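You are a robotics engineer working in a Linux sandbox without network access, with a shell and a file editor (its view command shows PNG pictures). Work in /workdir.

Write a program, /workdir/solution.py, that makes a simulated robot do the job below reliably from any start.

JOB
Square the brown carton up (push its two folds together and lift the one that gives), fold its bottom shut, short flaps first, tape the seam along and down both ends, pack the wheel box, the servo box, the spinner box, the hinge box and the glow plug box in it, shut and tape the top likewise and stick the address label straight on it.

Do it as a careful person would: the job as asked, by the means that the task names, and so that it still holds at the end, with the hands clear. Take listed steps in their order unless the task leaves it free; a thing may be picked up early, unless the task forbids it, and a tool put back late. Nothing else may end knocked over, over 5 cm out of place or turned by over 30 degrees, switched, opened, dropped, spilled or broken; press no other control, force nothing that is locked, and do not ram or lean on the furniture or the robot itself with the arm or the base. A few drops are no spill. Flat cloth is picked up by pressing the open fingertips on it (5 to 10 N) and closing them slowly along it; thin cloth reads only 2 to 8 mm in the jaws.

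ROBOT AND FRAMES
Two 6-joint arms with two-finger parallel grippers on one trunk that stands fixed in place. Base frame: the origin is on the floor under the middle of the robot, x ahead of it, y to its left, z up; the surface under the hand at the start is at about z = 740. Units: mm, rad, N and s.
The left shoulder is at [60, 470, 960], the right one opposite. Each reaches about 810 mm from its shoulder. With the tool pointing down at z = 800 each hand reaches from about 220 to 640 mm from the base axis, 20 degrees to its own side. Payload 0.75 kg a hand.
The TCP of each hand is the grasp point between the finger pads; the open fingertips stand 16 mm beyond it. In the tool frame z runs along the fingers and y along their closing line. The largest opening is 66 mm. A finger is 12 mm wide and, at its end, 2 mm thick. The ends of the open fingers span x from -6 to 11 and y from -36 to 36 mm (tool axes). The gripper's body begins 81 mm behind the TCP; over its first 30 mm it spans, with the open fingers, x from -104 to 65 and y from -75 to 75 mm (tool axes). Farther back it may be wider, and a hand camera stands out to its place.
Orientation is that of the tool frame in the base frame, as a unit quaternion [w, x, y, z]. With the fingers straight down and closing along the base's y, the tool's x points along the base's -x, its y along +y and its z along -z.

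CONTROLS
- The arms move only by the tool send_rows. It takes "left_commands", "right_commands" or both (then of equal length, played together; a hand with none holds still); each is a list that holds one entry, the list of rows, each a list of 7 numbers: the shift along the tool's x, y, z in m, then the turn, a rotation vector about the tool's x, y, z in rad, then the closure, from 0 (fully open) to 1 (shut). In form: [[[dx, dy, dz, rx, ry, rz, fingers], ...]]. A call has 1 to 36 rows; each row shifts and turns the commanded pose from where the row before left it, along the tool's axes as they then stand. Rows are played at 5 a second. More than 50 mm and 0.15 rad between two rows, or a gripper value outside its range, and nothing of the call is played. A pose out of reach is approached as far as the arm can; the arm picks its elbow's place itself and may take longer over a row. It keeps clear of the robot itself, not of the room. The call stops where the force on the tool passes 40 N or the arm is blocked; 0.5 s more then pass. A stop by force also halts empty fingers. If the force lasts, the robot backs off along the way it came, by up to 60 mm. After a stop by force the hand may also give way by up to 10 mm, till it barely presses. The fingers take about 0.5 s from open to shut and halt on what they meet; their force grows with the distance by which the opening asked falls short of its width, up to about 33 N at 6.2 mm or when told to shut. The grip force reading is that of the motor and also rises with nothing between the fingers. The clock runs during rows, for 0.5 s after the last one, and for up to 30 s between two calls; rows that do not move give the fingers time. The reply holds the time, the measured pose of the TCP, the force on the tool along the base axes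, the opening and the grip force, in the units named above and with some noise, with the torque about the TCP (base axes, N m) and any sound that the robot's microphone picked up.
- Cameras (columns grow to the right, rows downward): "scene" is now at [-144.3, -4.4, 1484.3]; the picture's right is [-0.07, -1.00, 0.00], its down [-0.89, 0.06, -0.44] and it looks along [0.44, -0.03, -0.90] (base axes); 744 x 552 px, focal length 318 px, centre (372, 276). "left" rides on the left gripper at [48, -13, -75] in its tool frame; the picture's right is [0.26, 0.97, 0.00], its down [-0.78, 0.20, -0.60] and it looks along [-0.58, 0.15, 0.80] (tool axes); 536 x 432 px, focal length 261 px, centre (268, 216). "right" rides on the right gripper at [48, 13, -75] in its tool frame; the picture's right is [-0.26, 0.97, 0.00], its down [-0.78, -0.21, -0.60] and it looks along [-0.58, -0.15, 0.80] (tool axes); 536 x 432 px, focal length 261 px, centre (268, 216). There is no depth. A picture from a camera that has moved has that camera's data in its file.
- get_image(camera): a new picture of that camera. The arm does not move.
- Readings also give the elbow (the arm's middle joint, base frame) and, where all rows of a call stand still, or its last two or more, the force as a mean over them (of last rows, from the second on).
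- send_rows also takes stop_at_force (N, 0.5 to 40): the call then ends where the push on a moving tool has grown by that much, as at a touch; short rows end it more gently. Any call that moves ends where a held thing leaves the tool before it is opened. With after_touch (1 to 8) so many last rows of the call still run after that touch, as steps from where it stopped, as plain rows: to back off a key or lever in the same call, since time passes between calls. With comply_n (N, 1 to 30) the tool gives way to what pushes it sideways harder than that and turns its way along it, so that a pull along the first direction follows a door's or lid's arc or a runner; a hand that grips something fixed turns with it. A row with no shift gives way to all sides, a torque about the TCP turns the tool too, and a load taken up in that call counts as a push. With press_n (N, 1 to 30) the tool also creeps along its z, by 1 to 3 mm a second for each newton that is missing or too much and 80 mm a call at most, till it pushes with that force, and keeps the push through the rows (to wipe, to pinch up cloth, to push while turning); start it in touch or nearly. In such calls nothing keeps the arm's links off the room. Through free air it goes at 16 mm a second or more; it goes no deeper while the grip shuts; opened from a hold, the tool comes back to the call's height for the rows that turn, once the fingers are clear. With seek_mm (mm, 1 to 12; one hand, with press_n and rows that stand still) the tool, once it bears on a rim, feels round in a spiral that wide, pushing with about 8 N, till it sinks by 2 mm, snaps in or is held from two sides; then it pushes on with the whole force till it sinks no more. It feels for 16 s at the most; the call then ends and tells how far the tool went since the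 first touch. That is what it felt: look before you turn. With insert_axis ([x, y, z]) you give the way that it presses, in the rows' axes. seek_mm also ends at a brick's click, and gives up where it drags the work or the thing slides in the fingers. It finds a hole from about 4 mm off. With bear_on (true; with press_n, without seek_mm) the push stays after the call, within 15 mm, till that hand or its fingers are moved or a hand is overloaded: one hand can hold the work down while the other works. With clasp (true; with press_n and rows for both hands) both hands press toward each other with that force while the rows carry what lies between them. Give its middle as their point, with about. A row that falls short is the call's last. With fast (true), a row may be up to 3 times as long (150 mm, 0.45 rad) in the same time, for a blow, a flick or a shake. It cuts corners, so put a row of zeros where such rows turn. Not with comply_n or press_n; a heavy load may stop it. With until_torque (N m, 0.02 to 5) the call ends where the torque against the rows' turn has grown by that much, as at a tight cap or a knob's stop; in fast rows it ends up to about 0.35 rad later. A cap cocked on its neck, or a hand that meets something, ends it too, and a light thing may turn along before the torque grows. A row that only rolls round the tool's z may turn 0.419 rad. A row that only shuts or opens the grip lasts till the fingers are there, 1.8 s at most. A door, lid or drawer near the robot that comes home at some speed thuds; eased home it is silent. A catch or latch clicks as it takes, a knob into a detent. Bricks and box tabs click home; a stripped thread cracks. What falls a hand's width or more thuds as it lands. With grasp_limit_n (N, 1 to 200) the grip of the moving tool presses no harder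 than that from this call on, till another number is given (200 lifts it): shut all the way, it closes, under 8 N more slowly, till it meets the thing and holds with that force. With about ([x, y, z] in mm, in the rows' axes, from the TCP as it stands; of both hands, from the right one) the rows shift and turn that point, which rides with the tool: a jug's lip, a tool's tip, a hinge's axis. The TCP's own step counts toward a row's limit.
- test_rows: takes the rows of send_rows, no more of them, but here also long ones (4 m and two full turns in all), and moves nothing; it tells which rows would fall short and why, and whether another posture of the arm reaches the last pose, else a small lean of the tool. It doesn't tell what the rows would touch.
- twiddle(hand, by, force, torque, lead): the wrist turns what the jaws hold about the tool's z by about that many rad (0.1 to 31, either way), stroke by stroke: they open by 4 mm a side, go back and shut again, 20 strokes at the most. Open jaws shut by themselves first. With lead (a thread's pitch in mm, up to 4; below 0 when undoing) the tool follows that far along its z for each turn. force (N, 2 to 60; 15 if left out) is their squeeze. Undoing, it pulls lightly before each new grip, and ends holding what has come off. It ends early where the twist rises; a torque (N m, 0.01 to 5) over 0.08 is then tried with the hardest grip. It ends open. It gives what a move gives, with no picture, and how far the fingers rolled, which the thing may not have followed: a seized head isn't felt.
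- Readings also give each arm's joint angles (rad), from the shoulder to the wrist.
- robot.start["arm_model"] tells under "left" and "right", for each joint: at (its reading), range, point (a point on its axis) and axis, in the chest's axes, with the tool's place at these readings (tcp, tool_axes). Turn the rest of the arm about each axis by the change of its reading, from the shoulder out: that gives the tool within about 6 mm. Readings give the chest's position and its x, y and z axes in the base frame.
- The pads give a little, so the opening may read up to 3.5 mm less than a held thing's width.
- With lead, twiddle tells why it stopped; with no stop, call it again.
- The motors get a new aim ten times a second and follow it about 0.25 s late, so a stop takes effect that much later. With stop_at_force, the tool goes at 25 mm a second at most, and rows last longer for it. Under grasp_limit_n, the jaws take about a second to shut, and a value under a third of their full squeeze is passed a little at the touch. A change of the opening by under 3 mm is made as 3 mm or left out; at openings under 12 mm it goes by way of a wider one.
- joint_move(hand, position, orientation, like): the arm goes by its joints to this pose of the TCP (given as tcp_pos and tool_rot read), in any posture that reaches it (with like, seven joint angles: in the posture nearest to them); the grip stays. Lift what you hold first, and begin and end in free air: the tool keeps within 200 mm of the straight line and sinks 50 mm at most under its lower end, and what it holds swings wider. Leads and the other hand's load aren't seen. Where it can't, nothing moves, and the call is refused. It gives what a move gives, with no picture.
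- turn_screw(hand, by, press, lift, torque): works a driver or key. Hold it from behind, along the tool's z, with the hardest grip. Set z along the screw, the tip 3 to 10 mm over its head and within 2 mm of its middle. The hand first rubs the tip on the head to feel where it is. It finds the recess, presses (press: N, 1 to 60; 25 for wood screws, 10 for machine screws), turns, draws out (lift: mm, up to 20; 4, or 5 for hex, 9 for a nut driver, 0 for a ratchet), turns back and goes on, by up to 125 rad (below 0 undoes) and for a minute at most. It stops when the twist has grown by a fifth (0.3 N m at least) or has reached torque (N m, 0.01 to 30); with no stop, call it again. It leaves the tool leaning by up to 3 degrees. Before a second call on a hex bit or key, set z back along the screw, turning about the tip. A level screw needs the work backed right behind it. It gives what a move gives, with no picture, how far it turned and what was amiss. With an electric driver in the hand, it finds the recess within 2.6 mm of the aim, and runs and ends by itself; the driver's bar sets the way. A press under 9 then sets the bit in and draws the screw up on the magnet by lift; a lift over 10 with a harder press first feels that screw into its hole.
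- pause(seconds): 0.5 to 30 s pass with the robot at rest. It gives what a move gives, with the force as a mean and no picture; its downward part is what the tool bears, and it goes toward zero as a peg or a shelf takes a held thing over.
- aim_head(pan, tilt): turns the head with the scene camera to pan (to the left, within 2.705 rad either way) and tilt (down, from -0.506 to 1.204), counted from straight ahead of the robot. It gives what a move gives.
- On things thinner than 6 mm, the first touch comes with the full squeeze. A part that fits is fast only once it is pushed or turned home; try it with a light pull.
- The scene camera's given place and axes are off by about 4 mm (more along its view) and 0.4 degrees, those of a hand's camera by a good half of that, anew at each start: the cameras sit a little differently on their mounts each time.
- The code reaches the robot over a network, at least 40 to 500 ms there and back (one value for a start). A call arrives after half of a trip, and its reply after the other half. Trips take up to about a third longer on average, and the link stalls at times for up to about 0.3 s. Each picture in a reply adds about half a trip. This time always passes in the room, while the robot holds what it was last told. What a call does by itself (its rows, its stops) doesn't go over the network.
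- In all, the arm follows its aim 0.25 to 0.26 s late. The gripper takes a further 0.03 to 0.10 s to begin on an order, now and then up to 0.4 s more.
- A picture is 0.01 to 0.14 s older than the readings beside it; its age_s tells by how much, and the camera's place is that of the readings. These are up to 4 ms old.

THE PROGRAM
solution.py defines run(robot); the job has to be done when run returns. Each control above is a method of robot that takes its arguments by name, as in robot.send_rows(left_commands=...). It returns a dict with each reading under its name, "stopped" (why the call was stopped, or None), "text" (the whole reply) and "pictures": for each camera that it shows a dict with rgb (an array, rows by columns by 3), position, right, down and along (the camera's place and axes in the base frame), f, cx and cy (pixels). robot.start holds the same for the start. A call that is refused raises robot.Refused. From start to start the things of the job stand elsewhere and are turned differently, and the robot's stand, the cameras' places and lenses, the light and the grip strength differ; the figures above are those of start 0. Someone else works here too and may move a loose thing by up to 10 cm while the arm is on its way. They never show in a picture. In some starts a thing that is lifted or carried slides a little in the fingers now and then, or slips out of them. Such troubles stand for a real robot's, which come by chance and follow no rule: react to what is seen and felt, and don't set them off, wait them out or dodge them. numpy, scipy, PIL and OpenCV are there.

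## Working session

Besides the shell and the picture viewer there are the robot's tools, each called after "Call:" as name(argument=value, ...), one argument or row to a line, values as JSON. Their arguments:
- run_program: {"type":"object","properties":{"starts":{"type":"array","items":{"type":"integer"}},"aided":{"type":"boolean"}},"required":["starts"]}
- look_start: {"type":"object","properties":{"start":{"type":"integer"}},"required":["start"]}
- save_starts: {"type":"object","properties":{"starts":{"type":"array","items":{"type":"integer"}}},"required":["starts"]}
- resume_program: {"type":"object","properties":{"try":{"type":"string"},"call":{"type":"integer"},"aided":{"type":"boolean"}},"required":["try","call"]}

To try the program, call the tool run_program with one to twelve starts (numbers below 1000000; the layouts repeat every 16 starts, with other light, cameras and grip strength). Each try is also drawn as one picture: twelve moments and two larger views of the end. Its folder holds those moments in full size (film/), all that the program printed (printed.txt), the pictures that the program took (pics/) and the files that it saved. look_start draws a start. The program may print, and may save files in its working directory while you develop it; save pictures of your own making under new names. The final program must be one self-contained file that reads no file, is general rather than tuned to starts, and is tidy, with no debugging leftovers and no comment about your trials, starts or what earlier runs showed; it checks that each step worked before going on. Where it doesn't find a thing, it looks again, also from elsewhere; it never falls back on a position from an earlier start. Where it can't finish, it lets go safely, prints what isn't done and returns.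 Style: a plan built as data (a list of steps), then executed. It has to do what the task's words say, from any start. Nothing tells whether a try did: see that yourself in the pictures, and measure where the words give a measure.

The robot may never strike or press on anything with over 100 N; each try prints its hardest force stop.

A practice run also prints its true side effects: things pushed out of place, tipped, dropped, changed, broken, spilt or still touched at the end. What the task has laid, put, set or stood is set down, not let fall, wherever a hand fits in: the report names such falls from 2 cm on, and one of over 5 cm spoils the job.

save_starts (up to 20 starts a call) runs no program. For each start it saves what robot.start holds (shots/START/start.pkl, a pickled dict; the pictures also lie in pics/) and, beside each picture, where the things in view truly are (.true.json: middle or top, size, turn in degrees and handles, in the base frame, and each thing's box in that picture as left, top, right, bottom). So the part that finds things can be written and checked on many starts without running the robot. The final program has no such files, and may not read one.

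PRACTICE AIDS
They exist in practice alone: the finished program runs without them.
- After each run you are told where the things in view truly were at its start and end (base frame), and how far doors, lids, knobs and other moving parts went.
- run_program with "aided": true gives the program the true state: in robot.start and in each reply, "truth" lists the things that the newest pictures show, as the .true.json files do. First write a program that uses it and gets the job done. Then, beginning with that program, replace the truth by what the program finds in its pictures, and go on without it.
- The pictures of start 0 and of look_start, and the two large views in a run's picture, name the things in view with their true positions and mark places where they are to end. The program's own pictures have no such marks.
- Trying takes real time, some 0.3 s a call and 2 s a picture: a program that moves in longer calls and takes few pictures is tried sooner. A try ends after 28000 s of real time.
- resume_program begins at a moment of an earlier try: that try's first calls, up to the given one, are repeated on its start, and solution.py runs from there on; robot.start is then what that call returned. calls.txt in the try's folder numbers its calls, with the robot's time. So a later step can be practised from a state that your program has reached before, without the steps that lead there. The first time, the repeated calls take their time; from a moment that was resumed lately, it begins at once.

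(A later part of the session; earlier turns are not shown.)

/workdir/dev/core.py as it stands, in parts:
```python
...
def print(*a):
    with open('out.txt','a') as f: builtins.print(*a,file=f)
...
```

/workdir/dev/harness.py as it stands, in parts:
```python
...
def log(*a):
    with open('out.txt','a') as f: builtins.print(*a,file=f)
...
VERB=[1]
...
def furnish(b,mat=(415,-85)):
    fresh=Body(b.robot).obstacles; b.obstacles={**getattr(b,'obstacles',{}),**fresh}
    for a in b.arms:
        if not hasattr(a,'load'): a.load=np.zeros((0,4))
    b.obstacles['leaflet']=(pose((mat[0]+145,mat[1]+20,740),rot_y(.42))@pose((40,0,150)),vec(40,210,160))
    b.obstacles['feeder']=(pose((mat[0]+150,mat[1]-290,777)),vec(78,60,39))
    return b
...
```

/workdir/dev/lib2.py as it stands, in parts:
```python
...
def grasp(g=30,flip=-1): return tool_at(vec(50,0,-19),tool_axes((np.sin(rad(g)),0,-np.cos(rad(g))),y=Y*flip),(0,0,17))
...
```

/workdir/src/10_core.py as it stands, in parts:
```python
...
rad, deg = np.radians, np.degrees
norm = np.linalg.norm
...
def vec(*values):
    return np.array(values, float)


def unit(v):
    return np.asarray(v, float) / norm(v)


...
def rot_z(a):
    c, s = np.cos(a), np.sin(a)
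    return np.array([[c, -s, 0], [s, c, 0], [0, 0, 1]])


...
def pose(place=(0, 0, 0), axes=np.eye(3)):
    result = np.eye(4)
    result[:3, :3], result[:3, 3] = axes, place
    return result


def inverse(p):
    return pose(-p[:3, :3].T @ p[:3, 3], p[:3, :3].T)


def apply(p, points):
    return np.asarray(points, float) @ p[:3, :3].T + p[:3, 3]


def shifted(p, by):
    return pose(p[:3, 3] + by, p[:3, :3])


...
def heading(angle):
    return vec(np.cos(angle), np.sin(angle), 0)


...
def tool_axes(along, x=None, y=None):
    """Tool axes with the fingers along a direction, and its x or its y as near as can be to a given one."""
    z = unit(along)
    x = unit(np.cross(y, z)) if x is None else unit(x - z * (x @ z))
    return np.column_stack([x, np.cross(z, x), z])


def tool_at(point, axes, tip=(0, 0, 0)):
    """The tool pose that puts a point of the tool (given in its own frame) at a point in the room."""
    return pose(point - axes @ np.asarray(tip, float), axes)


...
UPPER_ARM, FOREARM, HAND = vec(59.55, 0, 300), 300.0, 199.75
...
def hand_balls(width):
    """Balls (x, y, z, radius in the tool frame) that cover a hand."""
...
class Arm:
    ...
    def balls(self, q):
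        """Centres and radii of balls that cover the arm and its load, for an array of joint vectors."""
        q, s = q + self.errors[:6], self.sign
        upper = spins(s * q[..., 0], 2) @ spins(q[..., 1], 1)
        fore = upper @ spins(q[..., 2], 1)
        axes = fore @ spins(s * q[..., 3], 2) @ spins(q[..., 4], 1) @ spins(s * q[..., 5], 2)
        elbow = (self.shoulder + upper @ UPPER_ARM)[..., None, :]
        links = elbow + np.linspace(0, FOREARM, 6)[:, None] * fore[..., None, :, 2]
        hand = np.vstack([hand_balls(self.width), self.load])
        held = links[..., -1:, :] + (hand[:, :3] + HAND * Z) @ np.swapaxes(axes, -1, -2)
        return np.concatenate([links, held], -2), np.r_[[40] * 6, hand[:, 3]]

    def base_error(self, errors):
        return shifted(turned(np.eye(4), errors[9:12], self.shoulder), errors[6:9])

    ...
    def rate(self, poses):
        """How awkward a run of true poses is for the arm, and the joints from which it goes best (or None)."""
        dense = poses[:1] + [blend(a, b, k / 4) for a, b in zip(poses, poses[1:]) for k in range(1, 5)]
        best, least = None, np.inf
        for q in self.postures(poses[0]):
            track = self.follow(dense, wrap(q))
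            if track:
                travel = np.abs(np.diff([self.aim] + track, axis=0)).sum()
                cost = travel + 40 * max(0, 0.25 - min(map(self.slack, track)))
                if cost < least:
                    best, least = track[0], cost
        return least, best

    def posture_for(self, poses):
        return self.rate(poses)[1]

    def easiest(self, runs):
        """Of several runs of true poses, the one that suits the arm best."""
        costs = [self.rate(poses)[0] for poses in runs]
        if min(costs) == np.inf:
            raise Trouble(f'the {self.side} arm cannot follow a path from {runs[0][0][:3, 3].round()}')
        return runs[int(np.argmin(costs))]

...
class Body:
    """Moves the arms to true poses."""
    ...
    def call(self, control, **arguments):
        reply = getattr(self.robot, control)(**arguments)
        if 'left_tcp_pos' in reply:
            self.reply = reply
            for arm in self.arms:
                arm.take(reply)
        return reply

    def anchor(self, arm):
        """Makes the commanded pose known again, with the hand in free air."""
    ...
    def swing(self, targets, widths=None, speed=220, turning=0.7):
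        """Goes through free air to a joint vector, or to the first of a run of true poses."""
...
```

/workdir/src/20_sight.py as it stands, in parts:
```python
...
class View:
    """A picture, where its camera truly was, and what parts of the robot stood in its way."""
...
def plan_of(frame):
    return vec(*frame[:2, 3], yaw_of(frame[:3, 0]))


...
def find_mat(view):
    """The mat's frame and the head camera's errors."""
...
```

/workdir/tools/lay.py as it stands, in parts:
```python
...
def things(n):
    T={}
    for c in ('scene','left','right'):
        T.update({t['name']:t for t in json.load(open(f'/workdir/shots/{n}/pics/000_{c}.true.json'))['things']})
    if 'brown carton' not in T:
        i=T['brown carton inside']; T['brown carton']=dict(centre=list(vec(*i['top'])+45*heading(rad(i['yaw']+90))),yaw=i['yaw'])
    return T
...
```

```bash
cd /workdir && for e in 26 27 28 29; do echo "#### e$e"; cat dev/e$e.py; done; for t in build.py off.py lay.py dry.py show mont.py; do echo "#### $t"; cat tools/$t; done
```

```text
#### e26
def experiment(robot):
    b=begin2(robot); L,R=b.arms; VERB[0]=0
    b.anchor(R)
    C0=pose((380,-99,845),rot_z(rad(135)-DIAG)); K=vec(380,-10,815); az=100
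    b.obstacles['carton']=(pose((380,-99,830),rot_z(rad(135))),vec(114,80,91))
    def path(d):
        def C(k,roll,h):
            p=C0[:3,3]+k*(K-C0[:3,3]); p[2]=740+h
            return pose(p,rot_z(rad(az))@rot_x(rad(roll*d)))
        keys=[(0,0,112,33,-45),(0,0,108,33,-8),(0,0,108,33,10),(.1,0,170,25,10),(.2,20,200,20,10),(.3,50,205,12,10),(.4,90,205,0,10),(.5,130,205,-12,10),(.7,160,200,-22,10),(.9,180,160,-28,10),(1,180,100,-33,10),(1,180,76,-33,10),(1,180,76,-33,-12)]
        P={a:[cradle(a,C(*k[:3]),*k[3:]) for k in keys] for a in b.arms}
        for a in b.arms: P[a][0]=shifted(P[a][0],40*Z); P[a].append(shifted(P[a][-1],-70*P[a][-1][:3,2]))
        return P
    costs={d:[a.rate(path(d)[a])[0] for a in b.arms] for d in(1,-1)}; log(costs)
    P=path(min(costs,key=lambda d:sum(costs[d])))
    b.swing(P,widths={L:66,R:66}); VERB[0]=1
    for i,j,v in((1,2,100),(2,3,30),(3,5,100),(5,7,120),(7,10,120),(10,11,100),(11,12,40),(12,13,30),(13,14,80)):
        b.move({a:P[a][i:j] for a in b.arms},speed=v); T=snap(b)
    parts(T); log(T.get('brown carton inside'))
    save(b,b,'up')
#### e27
def experiment(robot):
    b=begin2(robot); L,R=b.arms; VERB[0]=0
    F=pose((385,-10,740),rot_z(rad(61)))
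    b.obstacles['carton']=(F@pose((0,0,89)),vec(114,80,90))
    def tip(arm,al,r,flip,off=0):
        out=-arm.sign*Y; a=rad(al); along=-out*np.tan(rad(np.interp(al,(0,60,120),(10,8,0))))-Z+arm.sign*X*np.tan(rad(28))
        d=Z*np.cos(a)+out*np.sin(a); n=-out*np.cos(a)+Z*np.sin(a)
        return F@tool_at(103*Z+75*out+r*d+off*n,tool_axes(along,x=flip*X),(2.5,0,17))
    keys=[(0,115,22),(0,58,22),(0,58,4),(20,58,3),(40,58,2),(60,58,0),(80,58,0),(95,58,0),(110,58,0),(125,58,0)]
    P={a:a.easiest([[tip(a,al,r,f,o) for al,r,o in keys] for f in(a.sign,)]) for a in b.arms}
    b.swing(P,widths={L:0,R:0}); b.move({a:P[a][1:3] for a in b.arms},speed=80); snap(b)
    for j in (5,7,9):
        VERB[0]=0; b.move({a:P[a][2:j] for a in b.arms},speed=80); VERB[0]=1
        b.move({a:P[a][j] for a in b.arms},speed=40,dwell=3); snap(b); VERB[0]=0
        b.move({a:P[a][j-1:1:-1] for a in b.arms},speed=100); snap(b)
        if j==7: save(b,b,'flare')
#### e28
def experiment(robot):
    b=begin2(robot); L,R=b.arms; VERB[0]=0
    F=pose((386,-8,740),rot_z(rad(63)))
    def tip(arm,al,r,off=0):
        out=-arm.sign*Y; a=rad(al); along=-out*np.tan(rad(np.interp(al,(-50,0,90),(8,20,15))))-Z+arm.sign*X*np.tan(rad(28))
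        d=Z*np.cos(a)-out*np.sin(a); n=out*np.cos(a)+Z*np.sin(a)
        return F@tool_at(103*Z+75*out+r*d+(3.5+off)*n,tool_axes(along,x=arm.sign*X),(2.5,0,17))
    keys=[(-50,130,-10),(-55,90,25),(-50,62,20),(-30,58,8),(0,56,4),(30,55,2),(60,52,0),(80,48,0),(97,48,0)]
    P={a:[tip(a,*k) for k in keys] for a in b.arms}
    b.move({a:P[a][0:3] for a in b.arms},speed=100); snap(b)
    b.move({a:P[a][3:5] for a in b.arms},speed=60); snap(b)
    b.move({a:P[a][5:] for a in b.arms},speed=60,dwell=3); snap(b)
    b.move({a:P[a][7:3:-1] for a in b.arms},speed=100); snap(b)
    b.move({a:P[a][5:] for a in b.arms},speed=60,dwell=3); snap(b)
    b.move({a:P[a][7:3:-1] for a in b.arms},speed=100); snap(b)
    b.move({a:P[a][5:] for a in b.arms},speed=60,dwell=3); b.call('pause',seconds=15); snap(b)
    b.move({a:P[a][7:3:-1] for a in b.arms},speed=100); snap(b)
#### e29
BOX={'hinge':(58,40,20,(498,342),-34,-60,1),'glow':(56,36,22,(283,283),179,-60,-1),'wheel':(92,50,26,(407,212),68,60,1),'servo':(62,45,30,(318,365),-176,0,1),'spinner':(56,42,40,(278,212),89,0,-1)}
def experiment(robot):
    b=begin2(robot); L,R=b.arms; VERB[0]=0
    F=pose((386,-8,740),rot_z(rad(63)))
    b.obstacles['carton']=(F@pose((0,0,89)),vec(114,135,90))
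    b.move({a:shifted(a.goal,60*Z) for a in b.arms}); G=pose((355,15,740),rot_z(rad(70))); shift2(b,F,G); b.swing({R:[shifted(R.goal,vec(0,-200,30))]}); F=upright(snap(b),G); log(F[:3,3])
    b.obstacles['carton']=(F@pose((0,0,89)),vec(114,135,90))
    for name,(l,w,h,xy,yaw,s,row) in BOX.items():
        p=rad(17); off=10*(l>80)
        G=tool_at(vec(-off,0,h-14),tool_axes((-np.sin(p),0,-np.cos(p)),x=X),(2.5,0,17))
        up=lambda P,d:shifted(P,-d*P[:3,2])
        P=L.easiest([[shifted(B@G,130*Z),shifted(B@G,45*Z),B@G] for B in (pose((*xy,740),rot_z(rad(yaw+k))) for k in(0,180))])
        S=F@pose((s,row*(35-off*1.4),12),rot_z(-row*PI/2))
        S=turned(S,-F[:3,1]*np.sign(s)*rad(15),apply(F,(s-np.sign(s)*w/2,0,12)))
        Q=[F@pose((s*.3,15,222),tool_axes(-Z,x=-row*Y)),up(S@G,85),up(S@G,40),S@G]
        b.swing({L:P},widths={L:min(66,w+22)}); b.move({L:P[1]}); b.settle(L); b.move({L:P[2]},speed=60,dwell=1); VERB[0]=1; b.grip({L:0}); b.move({L:P[0]}); VERB[0]=0
        L.load=np.array([(0,0,20,45.)]); b.swing({L:Q}); L.load=np.zeros((0,4)); b.move({L:Q[1:3]}); VERB[0]=1; b.move({L:Q[3]},speed=50,dwell=1); VERB[0]=0; snap(b,keys=(name,))
        b.grip({L:w+7}); b.move({L:Q[2::-1]})
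    b.swing({L:[shifted(L.goal,vec(-50,250,0))]}); T=snap(b)
    F=standing(T,F)
    for n,t in T.items():
        if 'box' in n: log(n,apply(inverse(pose((*T['brown carton inside']['top'][:2],740),rot_z(rad(T['brown carton inside']['yaw']+180)))),t['centre']),t['yaw'],t['tilt'])
    save(b,b,'packed')
#### build.py
# build.py EXPERIMENT.py [STATE.pkl]  -> solution.py = src/*.py + dev/harness.py + experiment (+ embedded state)
# build.py final -> solution.py = src/*.py
import sys,glob,base64,zlib,ast,pickle
s='\n\n'.join(open(f).read() for f in sorted(glob.glob('/workdir/src/*.py')))
if sys.argv[1]!='final':
    s+=open('/workdir/dev/harness.py').read()+open('/workdir/dev/lib2.py').read()+open(sys.argv[1]).read()
    if len(sys.argv)>2:
        raw=open(sys.argv[2],'rb').read(); s+='\nSTATE=%r\n'%base64.b64encode(zlib.compress(raw)).decode()
        import pickletools; print('call',next(a for o,a,p in pickletools.genops(raw) if o.name.startswith('BININT')))
    else: s+='\nSTATE=None\n'
ast.parse(s); open('/workdir/solution.py','w').write(s)
#### off.py
# offline access to src: from off import *
import glob,pickle,sys
exec('\n'.join(open(f).read() for f in sorted(glob.glob('/workdir/src/*.py'))))
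np.set_printoptions(precision=2,suppress=True,linewidth=200)
START=lambda n:pickle.load(open(f'/workdir/shots/{n}/start.pkl','rb'))
L,R=Arm('left',START(2)),Arm('right',START(2))
import types
sys.modules['sol']=types.SimpleNamespace(**globals())
def state(f): return pickle.load(open(f,'rb'))[1]
def shot(f):
    P,fo,cx,cy,la,ra,tr=pickle.load(open(f[:-4]+'.pkl','rb'))
    v=View(dict(rgb=cv2.imread(f)[:,:,::-1],f=fo,cx=cx,cy=cy,position=P[:3,3],right=P[:3,0],down=P[:3,1],along=P[:3,2])); v.left,v.right,v.truth=la,ra,{t['name']:t for t in tr or []}
    return v
def gridded(im,xs,ys,step=20,g=.65):
    im=(255*(np.clip(im,0,255)/255.)**g).astype('u1')[:,:,::-1].copy()
    for k in range(-1000,1000,step):
        if min(xs)<k<max(xs): r=int(np.argmin(abs(xs-k))); im[r,::4]=(0,255,255); cv2.putText(im,str(k),(0,r),0,.4,(0,255,255))
        if min(ys)<k<max(ys): c=int(np.argmin(abs(ys-k))); im[::4,c]=(0,255,255); cv2.putText(im,str(k),(c,10),0,.4,(0,255,255))
    return im
#### lay.py
from off import *
import json
MATS={0:(365,-185),1:(415,-85),2:(415,-85),11:(415,-85),13:(415,-85),3:(465,-35),4:(465,-135),5:(415,-135),6:(465,-185),7:(415,-35),9:(415,-35),8:(415,-35),10:(515,-135),12:(515,-85),14:(515,-35),15:(465,15)}
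def things(n):
    T={}
    for c in ('scene','left','right'):
        T.update({t['name']:t for t in json.load(open(f'/workdir/shots/{n}/pics/000_{c}.true.json'))['things']})
    if 'brown carton' not in T:
        i=T['brown carton inside']; T['brown carton']=dict(centre=list(vec(*i['top'])+45*heading(rad(i['yaw']+90))),yaw=i['yaw'])
    return T
if __name__=='__main__':
    im=np.full((4*330,4*480,3),255,'u1')
    for n in range(16):
        T=things(n); m=MATS[n]; o=vec((n%4)*480,(n//4)*330)
        px=lambda p:(o+np.stack([(600-p[...,1])*.38,(900-p[...,0])*.38],-1)).astype('i4')
        def rect(c,yaw,s,col,th=-1):
            P=apply(pose((*c[:2],0),rot_z(rad(yaw))),np.array([(1,1,0),(1,-1,0),(-1,-1,0),(-1,1,0)])*vec(*s[:2],0)/2)
            cv2.fillPoly(im,[px(P)],col) if th<0 else cv2.polylines(im,[px(P)],True,col,th)
        rect(m,0,(290,420),(230,200,170)); rect((m[0]+166,m[1]-290),0,(118,120),(90,90,90)); rect((m[0]+150,m[1]+20),0,(10,420),(0,0,0)); rect((140,0),0,(76,1200),(150,150,150))
        t=T['brown carton']; rect(vec(*t['centre'])+75*heading(rad(t['yaw'])),t['yaw'],(370,252),(80,140,200))
        for k,col in dict(wheel=(0,150,0),servo=(255,0,0),spinner=(0,100,255),hinge=(0,200,200),glow=(0,0,200)).items():
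            for nm,t in T.items():
                if nm.startswith(k): rect(t['centre'],t['yaw'],t['size'],col)
        for nm,t in T.items():
            if 'label' in nm: rect(t['centre'],t['yaw'],t['size'],(255,255,255))
            if 'gun' in nm: rect(t['centre'],t['yaw'],t['size'],(200,0,200),1)
        for s in(1,-1): cv2.circle(im,tuple(px(vec(60,470*s))),int(590*.38),(200,200,200),1) if 0 else cv2.polylines(im,[px(vec(60,470*s)+590*np.stack([np.cos(np.linspace(0,1.5,30)),-s*np.sin(np.linspace(0,1.5,30))],-1))],False,(150,150,150))
        cv2.putText(im,f'{n} {m}',tuple((o+(10,25)).astype(int)),0,.6,(0,0,0),2)
        print(n,m,[ (k,t['centre'][:2],t['yaw']) for k,t in T.items() if k=='brown carton' or 'gun' in k or 'label' in k],[k for k in T if 'brown' not in k and 'box' not in k and 'label' not in k])
    cv2.imwrite('/workdir/v/a.png',im)
#### dry.py
# dry.py [STATE.pkl]: kinematic dry run of solution.py (experiment) with clearance report
import sys,pickle,os,numpy as np
sys.path.insert(0,'/workdir/tools'); os.chdir('/tmp')
import geo
G={'__name__':'sol'}; exec(open('/workdir/solution.py').read(),G)
MAT=eval(os.environ.get('MAT','(415,-85)'))
G['log']=lambda *a:print(*a); G['DRY']=True
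G['snap']=lambda *a,**k:{}; G['save']=lambda *a:print('save',a[2])
def play(self,tracks,widths=None,**o):
    n=max(len(t) for t in tracks.values()); worst={}
    for i in range(n):
        for a,t in tracks.items():
            q=t[min(i,len(t)-1)]; worst['step']=min(worst.get('step',9),-abs(q-a.aim).max()); a.aim=a.joints=q; a.read_pose=a.ideal(q)
            w=(widths or {}).get(a)
            if w is not None: a.width=float(np.broadcast_to(w,n)[i])
            worst[a.side[0]+'slack']=min(worst.get(a.side[0]+'slack',9),a.slack(q))
            worst[a.side[0]+'q5']=min(worst.get(a.side[0]+'q5',9),abs(q[4]))
        P={a:G['apply'](a.goal,geo.hand_pts(a.width,skip=48)) for a in self.arms}
        if G.get('HELD') is not None: P[self.right]=np.vstack([P[self.right],G['apply'](self.right.goal@G['HELD'],geo.gun_pts())])
        for a in tracks:
            for k,v in geo.room(P[a],MAT).items(): worst[a.side[0]+k]=min(worst.get(a.side[0]+k,999),v)
        K={a:geo.links(a,a.aim) for a in self.arms}; l,r=self.arms
        worst['arms']=min(worst.get('arms',999),geo.dist(P[l],P[r]),geo.dist(P[l],K[r])-35,geo.dist(K[l],P[r])-35,geo.dist(K[l],K[r])-70)
    lim=lambda k:.2 if 'slack' in k else .25 if 'q5' in k else -.35 if k=='step' else 50 if k=='lbench' else 20
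    play.t+=n*.2+.7
    print('%4.0fs'%play.t,n,*[f'{a.side[0]}{a.goal[:3,3].round()}' for a in tracks],{k:round(float(v),2) for k,v in worst.items() if v<lim(k)} or '')
play.t=0
G['Body'].play=play; G['Body'].anchor=lambda *a:None; G['Body'].call=lambda s,*a,**k:s.reply
class Rb: start=geo.START(2); Refused=Exception; n=0; t=0
G['experiment'](Rb())
#### show
#!/bin/bash
# show [crop] [cols] [scale]: out.txt and montage of the scene snaps of the last run
D=$(/workdir/tools/last); cat $D/out.txt | sed 's/  */ /g'; rm -f /workdir/v/a.png
python3 /workdir/tools/mont.py /workdir/v/a.png ${2:-4} ${3:-1.3} $(for f in $D/s*_s.png; do echo $f:g:${1:-200,130,560,400}; done)
#### mont.py
import sys,cv2,numpy as np
# usage: mont.py out cols scale files...   (file:r rotates by 180, file:x0,y0,x1,y1 crops)
out,cols,sc=sys.argv[1],int(sys.argv[2]),float(sys.argv[3])
ims=[]
for f in sys.argv[4:]:
    parts=f.split(':'); im=cv2.imread(parts[0])
    for p in parts[1:]:
        if p=='r': im=im[::-1,::-1]
        elif p=='g': im=(255*(im/255.)**0.6).astype(np.uint8)
        else:
            x0,y0,x1,y1=map(int,p.split(',')); im=im[y0:y1,x0:x1]
    im=cv2.resize(np.ascontiguousarray(im),None,fx=sc,fy=sc,interpolation=cv2.INTER_CUBIC if sc>1 else cv2.INTER_AREA)
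    cv2.putText(im,parts[0].split('/')[-1][:-4],(3,14),cv2.FONT_HERSHEY_SIMPLEX,0.5,(0,255,255),1)
    ims.append(im)
H=max(i.shape[0] for i in ims);W=max(i.shape[1] for i in ims)
rows=(len(ims)+cols-1)//cols
M=np.zeros((rows*H,cols*W,3),np.uint8)
for k,i in enumerate(ims): M[k//cols*H:k//cols*H+i.shape[0],k%cols*W:k%cols*W+i.shape[1]]=i
cv2.imwrite(out,M)
```

View /workdir/start0/pics/000_scene.png

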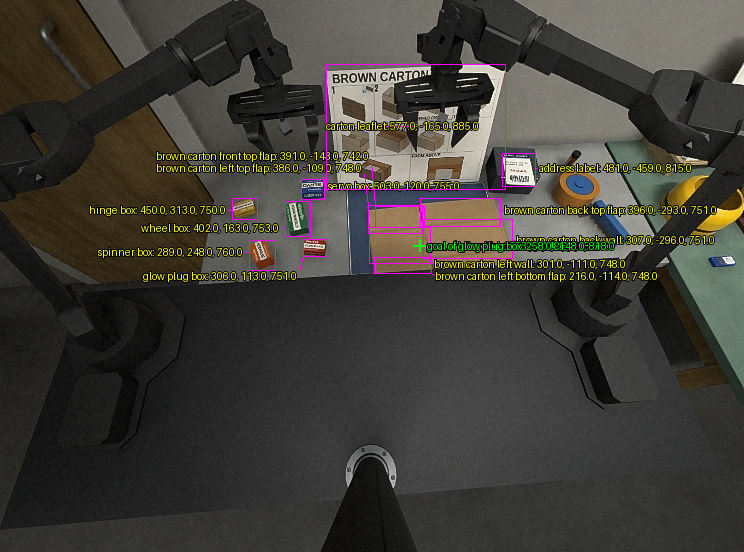

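```bash
cd /workdir/tools && python3 lay.py | cut -c1-230 && cat views.py && cat geo.py && python3 -c "
from lay import *
T=things(2)
for k,t in T.items():
    if 'gun' in k or 'label' in k or 'wheel' in k or 'tape' in k: print(t)
"
```

```text
0 (365, -185) [('brown carton', [302.0, -146.0], -88.0), ('address label', [481.0, -459.0], -98.0)] ['carton leaflet']
1 (415, -85) [('brown carton', [390.0, -51.0], -84.0), ('address label', [580.0, -358.0], -95.0)] ['carton leaflet']
2 (415, -85) [('brown carton', [420.0, -10.0], -90.0), ('address label', [555.0, -375.0], -90.0)] []
3 (465, -35) [('brown carton', [470.0, 40.0], -90.0), ('address label', [605.0, -325.0], -90.0)] []
4 (465, -135) [('brown carton', [433.0, -78.0], -78.0), ('address label', [528.0, -418.0], -77.0)] []
5 (415, -135) [('brown carton', [363.0, -101.0], -84.0), ('address label', [497.0, -424.0], -90.0)] []
6 (465, -185) [('brown carton', [406.0, -128.0], -71.0), ('address label', [645.0, -468.0], -93.0)] ['carton leaflet']
7 (415, -35) [('brown carton', [420.0, 40.0], -90.0), ('address label', [555.0, -325.0], -90.0)] []
8 (415, -35) [('brown carton', [355.0, 26.0], -74.0), ('address label', [477.0, -310.0], -92.0)] []
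9 (415, -35) [('brown carton', [376.0, 44.0], -91.0), ('address label', [553.0, -310.0], -89.0)] []
10 (515, -135) [('brown carton', [516.0, -38.0], -87.0), ('address label', [607.0, -408.0], -101.0)] []
11 (415, -85) [('brown carton', [420.0, -10.0], -90.0), ('address label', [555.0, -375.0], -90.0)] ['carton leaflet']
12 (515, -85) [('brown carton', [473.0, 3.0], -93.0), ('address label', [671.0, -352.0], -91.0)] []
13 (415, -85) [('address label', [555.0, -375.0], -90.0), ('blue tape gun', [454.0, -518.0], 5.0), ('label feeder', [581.0, -375.0], -90.0), ('brown carton', [np.float64(420.0), np.float64(-10.0)], -90.0)] ['blue tape gun', 'round
14 (515, -35) [('brown carton', [450.0, 114.0], -76.0), ('address label', [654.0, -303.0], -93.0)] []
15 (465, 15) [('brown carton', [470.0, 90.0], -90.0), ('address label', [605.0, -275.0], -90.0)] []
from lay import *
import geo
rng=np.random.default_rng(int(sys.argv[1]))
S=START(2); MOUNT={a:View(S['pictures'][a.side],a) for a in(L,R)}
SIG=np.r_[[.02,.015,.015,.05,.04,.04],[4]*3,[.004]*3,[2]*3,[.003]*3]
def line(m):
    t=np.linspace(-.95,.95,16)
    P=[(m[0]+s*140.7,m[1]+k*205.7,740) for s in(1,-1) for k in t]+[(m[0]+k*140.7,m[1]+s*205.7,740) for s in(1,-1) for k in t]
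    return np.array(P),np.array([Y]*32+[X]*32)
def tool(a,m,v):
    ex,ey,ez,tx,ty,roll=v; s=-a.sign
    eye=vec(m[0]+ex,m[1]+s*ey,740+ez); al=unit(vec(m[0]+tx,m[1]+s*ty,740)-eye)
    cam=pose(eye,tool_axes(al,y=heading(s*rad(roll))))
    return cam@inverse(MOUNT[a].mount)
def info(a,m,v):
    T=tool(a,m,v); qs=[wrap(q) for q in a.postures(T)]; qs=[q for q in qs if a.slack(q)>.15 and abs(q[4])>.3]
    if not qs: return None
    q=min(qs,key=lambda q:abs(q[3])); P=apply(T,geo.hand_pts(66))
    if min(geo.room(P,m).values())<40 or P[:,2].min()<850 or ((P[:,1]-m[1])*-a.sign).min()<25: return None
    P,D=line(m); V=MOUNT[a]
    def px(e,P): return V.project(P,a.true(q,e)@pose(V.mount[:3,3]+e[12:15],rot(e[15:18])@V.mount[:3,:3]))
    z=np.zeros(18); p=px(z,P); t=px(z,P+D)-p; n=t[:,::-1]*(1,-1)/norm(t,axis=1)[:,None]
    ok=V.shows(p,25)&~((p[:,1]<215)&(abs(p[:,0]-268)>60))&(P[:,0]<m[0]+135)
    J=np.stack([((px(np.eye(18)[i]*SIG[i]*.01,P)-p)*n).sum(1)*100 for i in range(18)],1)[ok]/.6
    return J.T@J,q
def tests(a):
    out=[]; r=np.random.default_rng(1)
    while len(out)<40:
        p=vec(r.uniform(280,600),-a.sign*r.uniform(-100,500),r.uniform(760,980)); T=pose(p,tool_axes((*r.normal(size=2)*.45,-1),x=heading(r.uniform(0,6.3))))
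        qs=[wrap(q) for q in a.postures(T) if a.slack(wrap(q))>0]
        if qs: q=qs[r.integers(len(qs))]; out.append(np.stack([(a.true(q,np.eye(18)[i]*SIG[i]*.01)-a.ideal(q))[:3,3]*100 for i in range(18)],1))
    return np.vstack(out)
cases=[(a,m) for a in(L,R) for m in((365,-185),(515,-135),(515,15),(365,-35))]; TJ={a:tests(a) for a in(L,R)}; W={a:TJ[a].T@TJ[a]/40 for a in(L,R)}
C=[]
while len(C)<260:
    v=np.round(vec(rng.uniform(-200,80),rng.uniform(100,400),rng.uniform(200,400),rng.uniform(-100,60),rng.uniform(0,200),rng.uniform(-180,180))/10)*10
    I=[]
    for a,m in cases:
        I.append(info(a,m,v))
        if sum(i is None for i in I)>1: break
    else: C.append((v,np.array([np.zeros((18,18)) if i is None else i[0] for i in I]),[None if i is None else i[1] for i in I]))
def score(idx):
    A=np.eye(18)+sum(C[i][1] for i in idx)
    return np.array([np.trace(W[a]@np.linalg.inv(A[k])) for k,(a,m) in enumerate(cases)])**.5
for N in (5,8):
    idx=list(range(N))
    for it in range(3):
        for k in range(N): idx[k]=min(range(len(C)),key=lambda i:(score(idx[:k]+[i]+idx[k+1:])**2).sum())
    print(score(idx))
    for i in idx: print(tuple(C[i][0].astype(int).tolist()),[q.round(1) for q in C[i][2][1:8:4] if q is not None],sum(q is None for q in C[i][2]))
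# rough point-cloud model for offline clearance studies
from off import *
from scipy.spatial import cKDTree
def grid(x,y,z,s=14):
    a=[np.linspace(p,q,max(2,int(abs(q-p)/s)+1)) for p,q in (x,y,z)]
    return np.stack(np.meshgrid(*a),-1).reshape(-1,3)
def hand_pts(w=0,skip=0):
    P=[grid((-30,35),(-75,75),(-81,-111)),grid((-109,-55),(-25,25),(-84,-140)),grid((30,65),(-25,25),(-70,-100)),grid((-35,35),(-30,30),(-111,-225))]
    for d in np.arange(skip,99,8):
        for s in(1,-1):
            P.append(grid((-6-.25*d,11+.2*d),(s*w/2,s*(w/2+2+min(.44*d,32))),(17-d,17-d)))
    return np.vstack(P)
def gun_pts():
    a=np.linspace(0,2*PI,24); P=[grid((-60,60),(-11,11),(-16,16))]
    for w in(-25,0,25):
        P.append(np.c_[126+53*np.cos(a),27+53*np.sin(a),0*a+w]); P.append(np.c_[236+11*np.cos(a),-34+11*np.sin(a),0*a+w])
        P.append(np.linspace((178,22,w),(228,-42,w),6))
    P+= [np.linspace((50,-12,-29),(243,-40,-29),14),np.linspace((50,35,-29),(150,35,-29),8),np.linspace((150,35,-29),(245,-28,-29),8)]
    return np.vstack(P)
def links(arm,q):
    e,w,_=arm.chain(q); return np.vstack([np.linspace(arm.shoulder,e,14),np.linspace(e,w,14)])
def room(P,mat):
    d={'bench':P[:,2].min()-740}
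    d['plat']=np.maximum(P[:,0]-178,P[:,2]-833).min()
    d['leaf']=np.max([(mat[0]+145+.45*(P[:,2]-740)-P[:,0])*.91,abs(P[:,1]-mat[1]-20)-210,P[:,2]-1030],0).min()
    d['feed']=np.max([abs(P[:,0]-mat[0]-150)-78,abs(P[:,1]-mat[1]+290)-60,P[:,2]-816],0).min()
    return d
def dist(A,B): return cKDTree(A).query(B)[0].min()
MATS=[(365,-185),(415,-85),(465,-35),(415,-135),(365,-135),(465,-185),(415,-35),(365,-35),(515,-135),(515,-85),(515,15),(465,15)]
{'name': 'wheel box', 'centre': [407.0, 209.0, 753.0], 'size': [92.0, 50.0, 26.0], 'yaw': 68.0, 'tilt': 0, 'foot_top_z': [740.0, 766.0], 'box': [434, 76, 530, 126]}
{'name': 'address label', 'centre': [555.0, -375.0, 815.0], 'size': [76.0, 114.0, 0.0], 'yaw': -90.0, 'tilt': 0, 'foot_top_z': [814.0, 816.0], 'box': [121, 258, 144, 286]}
```

View /workdir/v/a.png

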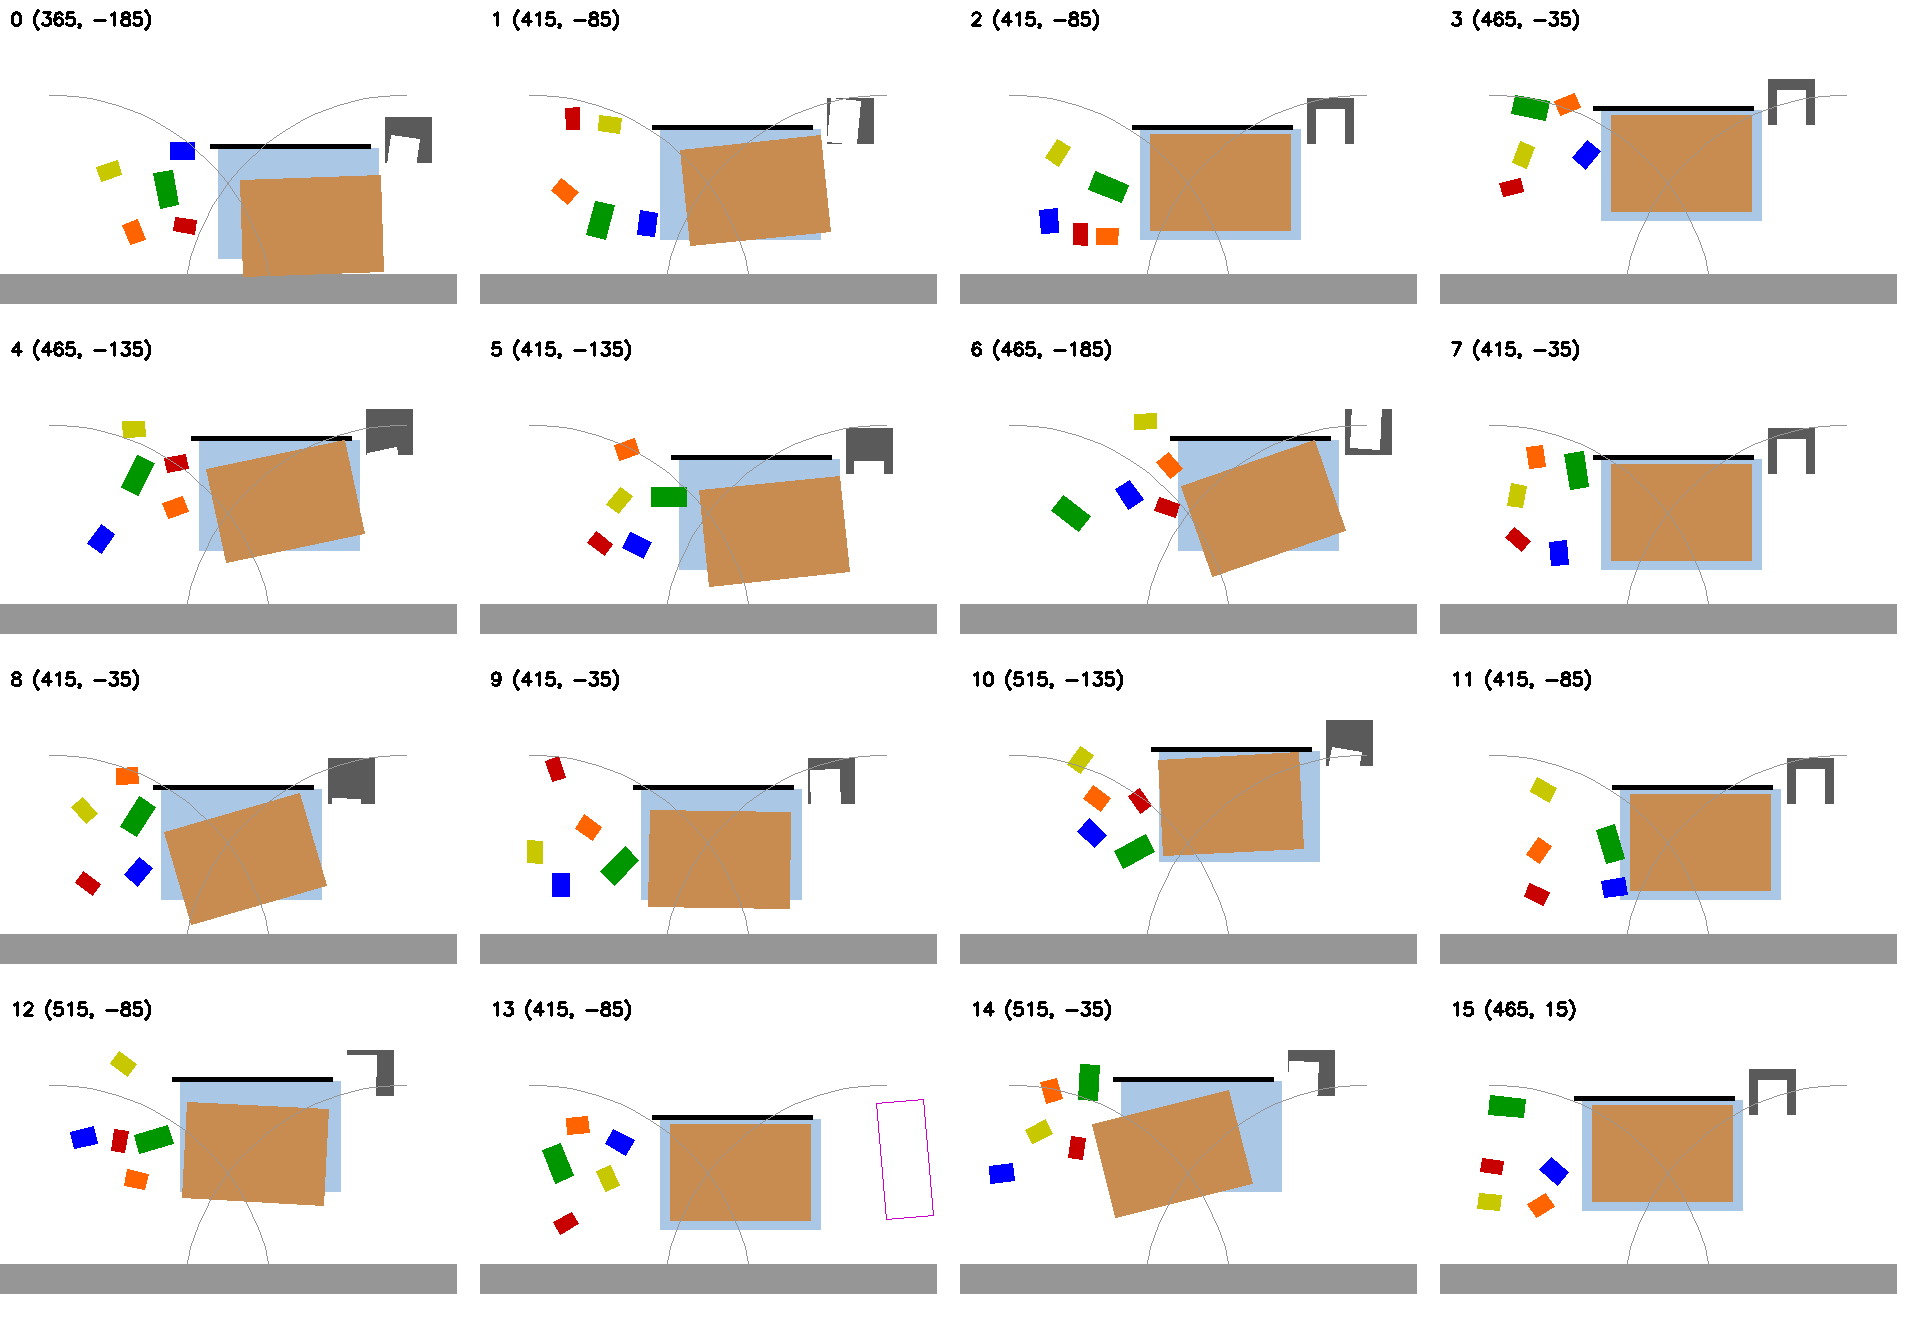

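```bash
cd /workdir && python3 - <<'E'
import re
s=open('src/10_core.py').read()
s=s.replace("""        elbow = (self.shoulder + upper @ UPPER_ARM)[..., None, :]
        links = elbow + np.linspace(0, FOREARM, 6)[:, None] * fore[..., None, :, 2]
        hand = np.vstack([hand_balls(self.width), self.load])
        held = links[..., -1:, :] + (hand[:, :3] + HAND * Z) @ np.swapaxes(axes, -1, -2)
        return np.concatenate([links, held], -2), np.r_[[40] * 6, hand[:, 3]]
""","""        above = self.shoulder + vec(0.5, 0.75, 1)[:, None] * (upper @ UPPER_ARM)[..., None, :]
        links = above[..., -1:, :] + np.linspace(60, FOREARM, 5)[:, None] * fore[..., None, :, 2]
        hand = np.vstack([hand_balls(self.width), self.load])
        held = links[..., -1:, :] + (hand[:, :3] + HAND * Z) @ np.swapaxes(axes, -1, -2)
        centres = apply(self.base_error(self.errors), np.concatenate([above, links, held], -2))
        return centres, np.r_[[48] * 3, [40] * 5, hand[:, 3]]
""")
s=s.replace("""                cost = travel + 40 * max(0, 0.25 - min(map(self.slack, track)))
""","""                straightest = np.abs(np.array(track)[:, 4]).min()
                cost = travel + 40 * max(0, 0.25 - min(map(self.slack, track))) + 30 * max(0, 0.3 - straightest)
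""")
open('src/10_core.py','w').write(s)
E
cat > dev/e30.py <<'E'
OUTLOOKS = [(-110,150,290,30,50,-160), (-180,330,310,-90,200,-140), (-40,340,230,-90,90,-70), (-170,190,240,-10,80,-50), (-130,190,280,-40,190,50), (-110,120,300,-50,30,80), (-170,350,270,10,200,70), (-30,380,280,10,30,120)]
def experiment(robot):
    b=Body(robot); L,R=b.arms; VERB[0]=0; DATA=[]
    mount={a:View(robot.start['pictures'][a.side],a).mount for a in b.arms}
    def look(arm,tag):
        c=arm.side if arm else 'scene'; r=b.call('get_image',camera=c)
        DATA.append((tag,c,{k:v for k,v in r.items() if k!='text'})); pickle.dump((robot.start,DATA),open('data.pkl','wb'))
        balls=[a.balls(a.joints) for a in b.arms]
        return View(r['pictures'][c],arm,(np.vstack([x[0] for x in balls]),np.concatenate([x[1] for x in balls])))
    for a in b.arms: b.anchor(a)
    b.call('aim_head',pan=-0.1,tilt=0.9)
    park={a:[pose((330,-a.sign*470,1060),tool_axes(-Z,x=-X))] for a in b.arms}
    b.swing(park)
    v=look(None,'park'); mat,he=find_mat(v); log(plan_of(mat),he); furnish(b,mat[:2,3]); T=dict(robot.truth)
    for a in b.arms: look(a,'park')
    def cam(a,eye,target,roll): return pose(eye,tool_axes(target-eye,y=heading(roll)))@inverse(mount[a])
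    for ex,ey,ez,tx,ty,roll in OUTLOOKS:
        P={a:[cam(a,apply(mat,(ex,-a.sign*ey,ez)),apply(mat,(tx,-a.sign*ty,0)),-a.sign*rad(roll))] for a in b.arms}
        P={a:p for a,p in P.items() if a.posture_for(p) is not None}
        r=b.swing(P); log(robot.t,len(P),r)
        for a in P: look(a,'cal')
    g=T['blue tape gun']; G=pose((*g['centre'][:2],769),rot_z(rad(g['yaw']))); log(g)
    h=g['handles'][0]['centre'] if 0 else None
    lab=T['address label']; LB=pose(lab['centre'],rot_z(rad(lab['yaw']+90))); log(lab)
    def boxrun(name):
        t=T[name]; B=pose((*t['centre'][:2],740+t['size'][2]),rot_z(rad(t['yaw']))); out=unit((B[:3,3]-L.shoulder)*(1,1,0)); d=norm((B[:3,3]-L.shoulder)[:2])
        tilt=rad(np.interp(d,(450,700),(0,38)))
        return L.easiest([[tool_at(B[:3,3]+70*Z,tool_axes(out*np.sin(tilt)-Z*np.cos(tilt),y=s*B[:3,1]),(0,0,17))] for s in(1,-1)])
    Rs=[[G@pose((-90,-15,0))@shifted(grasp(),70*Z)],[tool_at(apply(LB,(-110,0,60)),tool_axes(LB[:3,0]-Z*.7,y=s*LB[:3,1]),(0,0,17)) for s in(1,-1)],[tool_at(apply(LB,(-110,0,10)),tool_axes(LB[:3,0]-Z*.3,x=s*LB[:3,1]),(0,0,17)) for s in(1,-1)]]
    for k,name in enumerate(('wheel box','servo box','spinner box','hinge box','glow plug box')):
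        P={}
        try: P[L]=boxrun(name)
        except (Trouble,KeyError) as e: log(name,e)
        try:
            if k<3: P[R]=R.easiest([[p] for p in Rs[k]])
        except Trouble as e: log(k,e)
        if P: log(robot.t,b.swing(P))
        for a in P: look(a,name if a is L else ('gun','label','label2')[k])
E
python3 tools/build.py dev/e30.py
```

```text
(no output)
```

Call:
run_program(
  starts=[0,3],
  aided=true,
)

```text
start 0: the program ran to its end; ended at 62 s after 44 calls; force stops 0; side effects: none; picture: runs/057_start0/film.png
truly, at the start (base frame, mm): brown carton middle [302.0, -146.0, 742.0], turned -88.0 degrees; wheel box middle [402.0, 163.0, 753.0], turned -169.0 degrees; brown carton inside top [258.0, -148.0, 818.0], turned -88.0 degrees; servo box middle [503.0, 120.0, 755.0], turned 91.0 degrees; spinner box middle [289.0, 248.0, 760.0], turned 21.0 degrees; hinge box middle [450.0, 313.0, 750.0], turned 109.0 degrees; glow plug box middle [306.0, 113.0, 751.0], turned -99.0 degrees; address label middle [481.0, -459.0, 815.0], turned -98.0 degrees; brown carton left wall middle [301.0, -111.0, 748.0], turned to 2.0 degrees (shut 90.0, open 0.0); brown carton left top flap middle [386.0, -109.0, 748.0], turned to 0.0 degrees (shut 90.0, open 0.0); brown carton front top flap middle [391.0, -143.0, 742.0], turned to 0.0 degrees (shut 90.0, open 0.0); carton leaflet middle [577.0, -165.0, 885.0], turned -90.0 degrees; brown carton left bottom flap middle [216.0, -114.0, 748.0], turned to 0.0 degrees (shut 90.0, open 0.0); brown carton front bottom flap middle [213.0, -149.0, 742.0], turned to 0.0 degrees (shut 90.0, open 0.0); brown carton back wall middle [307.0, -296.0, 751.0], turned to 178.0 degrees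 (shut 90.0, open 0.0); brown carton back top flap middle [396.0, -293.0, 751.0], turned to 0.0 degrees (shut 90.0, open 0.0)
truly, at the end (base frame, mm): wheel box middle [402.0, 163.0, 753.0], turned -169.0 degrees; brown carton inside top [258.0, -148.0, 818.0], turned -88.0 degrees; servo box middle [503.0, 120.0, 755.0], turned 91.0 degrees; spinner box middle [289.0, 248.0, 760.0], turned 21.0 degrees; hinge box middle [450.0, 313.0, 750.0], turned 109.0 degrees; glow plug box middle [306.0, 113.0, 751.0], turned -99.0 degrees; address label middle [481.0, -459.0, 815.0], turned -98.0 degrees; label feeder middle [507.0, -462.0, 777.0], turned -98.0 degrees; brown carton back top flap middle [396.0, -293.0, 751.0], turned to 0.0 degrees (shut 90.0, open 0.0); brown carton back wall middle [307.0, -296.0, 751.0], turned to 178.0 degrees (shut 90.0, open 0.0); blue tape gun middle [399.0, -647.0, 769.0], turned 13.0 degrees; brown carton back bottom flap middle [218.0, -299.0, 751.0], turned to 0.0 degrees (shut 90.0, open 0.0); brown carton left wall middle [301.0, -111.0, 748.0], turned to 2.0 degrees (shut 90.0, open 0.0); brown carton left top flap middle [386.0, -109.0, 748.0], turned to 0.0 degrees (shut 90.0, open 0.0); brown carton left bottom flap middle [216.0, -114.0, 748.0], turned to 0.0 degrees (shut 90.0, open 0.0); brown carton front top flap middle [391.0, -143.0, 742.0], turned to 0.0 degrees (shut 90.0, open 0.0)
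truly, parts that move: brown carton left wall turns from 90 (shut) to 0 (open) degrees: 2 at the start, 2 to 2 on the way, 2 at the end; brown carton left top flap turns from 90 (shut) to 0 (open) degrees: 0 at the start, 0 to 0 on the way, 0 at the end; brown carton front top flap turns from 90 (shut) to 0 (open) degrees: 0 at the start, 0 to 0 on the way, 0 at the end; brown carton left bottom flap turns from 90 (shut) to 0 (open) degrees: 0 at the start, 0 to 0 on the way, 0 at the end; brown carton front bottom flap turns from 90 (shut) to 0 (open) degrees: 0 at the start, 0 to 0 on the way, 0 at the end; brown carton back wall turns from 90 (shut) to 0 (open) degrees: 178 at the start, 178 to 178 on the way, 178 at the end; brown carton back top flap turns from 90 (shut) to 0 (open) degrees: 0 at the start, 0 to 0 on the way, 0 at the end; brown carton back bottom flap turns from 90 (shut) to 0 (open) degrees: 0 at the start, 0 to 0 on the way, 0 at the end

start 3: the program ran to its end; ended at 45 s after 44 calls; force stops 0; side effects: none; picture: runs/057_start3/film.png
truly, at the start (base frame, mm): brown carton middle [470.0, 40.0, 742.0], turned -90.0 degrees; wheel box middle [616.0, 362.0, 753.0], turned 79.0 degrees; brown carton inside top [425.0, 40.0, 818.0], turned -90.0 degrees; servo box middle [493.0, 215.0, 755.0], turned 139.0 degrees; spinner box middle [625.0, 265.0, 760.0], turned 112.0 degrees; hinge box middle [492.0, 381.0, 750.0], turned 158.0 degrees; glow plug box middle [406.0, 411.0, 751.0], turned 104.0 degrees; address label middle [605.0, -325.0, 815.0], turned -90.0 degrees; brown carton back bottom flap middle [381.0, -110.0, 751.0], turned to 0.0 degrees (shut 90.0, open 0.0); brown carton front bottom flap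 middle [381.0, 40.0, 742.0], turned to 0.0 degrees (shut 90.0, open 0.0); brown carton back wall middle [470.0, -110.0, 751.0], turned to 178.0 degrees (shut 90.0, open 0.0); brown carton left bottom flap middle [385.0, 75.0, 748.0], turned to 0.0 degrees (shut 90.0, open 0.0); brown carton left wall middle [470.0, 75.0, 748.0], turned to 2.0 degrees (shut 90.0, open 0.0); brown carton back top flap middle [559.0, -110.0, 751.0], turned to 0.0 degrees (shut 90.0, open 0.0); brown carton front top flap middle [559.0, 40.0, 742.0], turned to 0.0 degrees (shut 90.0, open 0.0); brown carton left top flap middle [555.0, 75.0, 748.0], turned to 0.0 degrees (shut 90.0, open 0.0)
truly, at the end (base frame, mm): brown carton middle [470.0, 40.0, 742.0], turned -90.0 degrees; wheel box middle [616.0, 362.0, 753.0], turned 79.0 degrees; brown carton inside top [425.0, 40.0, 818.0], turned -90.0 degrees; servo box middle [493.0, 215.0, 755.0], turned 139.0 degrees; spinner box middle [625.0, 265.0, 760.0], turned 112.0 degrees; hinge box middle [492.0, 381.0, 750.0], turned 158.0 degrees; glow plug box middle [406.0, 411.0, 751.0], turned 104.0 degrees; address label middle [605.0, -325.0, 815.0], turned -90.0 degrees; blue tape gun middle [504.0, -468.0, 769.0], turned 5.0 degrees; label feeder middle [631.0, -325.0, 777.0], turned -90.0 degrees; brown carton back wall middle [470.0, -110.0, 751.0], turned to 178.0 degrees (shut 90.0, open 0.0); brown carton back top flap middle [559.0, -110.0, 751.0], turned to 0.0 degrees (shut 90.0, open 0.0); brown carton back bottom flap middle [381.0, -110.0, 751.0], turned to 0.0 degrees (shut 90.0, open 0.0); brown carton left bottom flap middle [385.0, 75.0, 748.0], turned to 0.0 degrees (shut 90.0, open 0.0); brown carton left wall middle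 [470.0, 75.0, 748.0], turned to 2.0 degrees (shut 90.0, open 0.0); carton leaflet middle [677.0, -15.0, 885.0], turned -90.0 degrees
truly, parts that move: brown carton back bottom flap turns from 90 (shut) to 0 (open) degrees: 0 at the start, 0 to 0 on the way, 0 at the end; brown carton front bottom flap turns from 90 (shut) to 0 (open) degrees: 0 at the start, 0 to 0 on the way, 0 at the end; brown carton back wall turns from 90 (shut) to 0 (open) degrees: 178 at the start, 178 to 178 on the way, 178 at the end; brown carton left bottom flap turns from 90 (shut) to 0 (open) degrees: 0 at the start, 0 to 0 on the way, 0 at the end; brown carton left wall turns from 90 (shut) to 0 (open) degrees: 2 at the start, 2 to 2 on the way, 2 at the end; brown carton back top flap turns from 90 (shut) to 0 (open) degrees: 0 at the start, 0 to 0 on the way, 0 at the end; brown carton front top flap turns from 90 (shut) to 0 (open) degrees: 0 at the start, 0 to 0 on the way, 0 at the end; brown carton left top flap turns from 90 (shut) to 0 (open) degrees: 0 at the start, 0 to 0 on the way, 0 at the end
```

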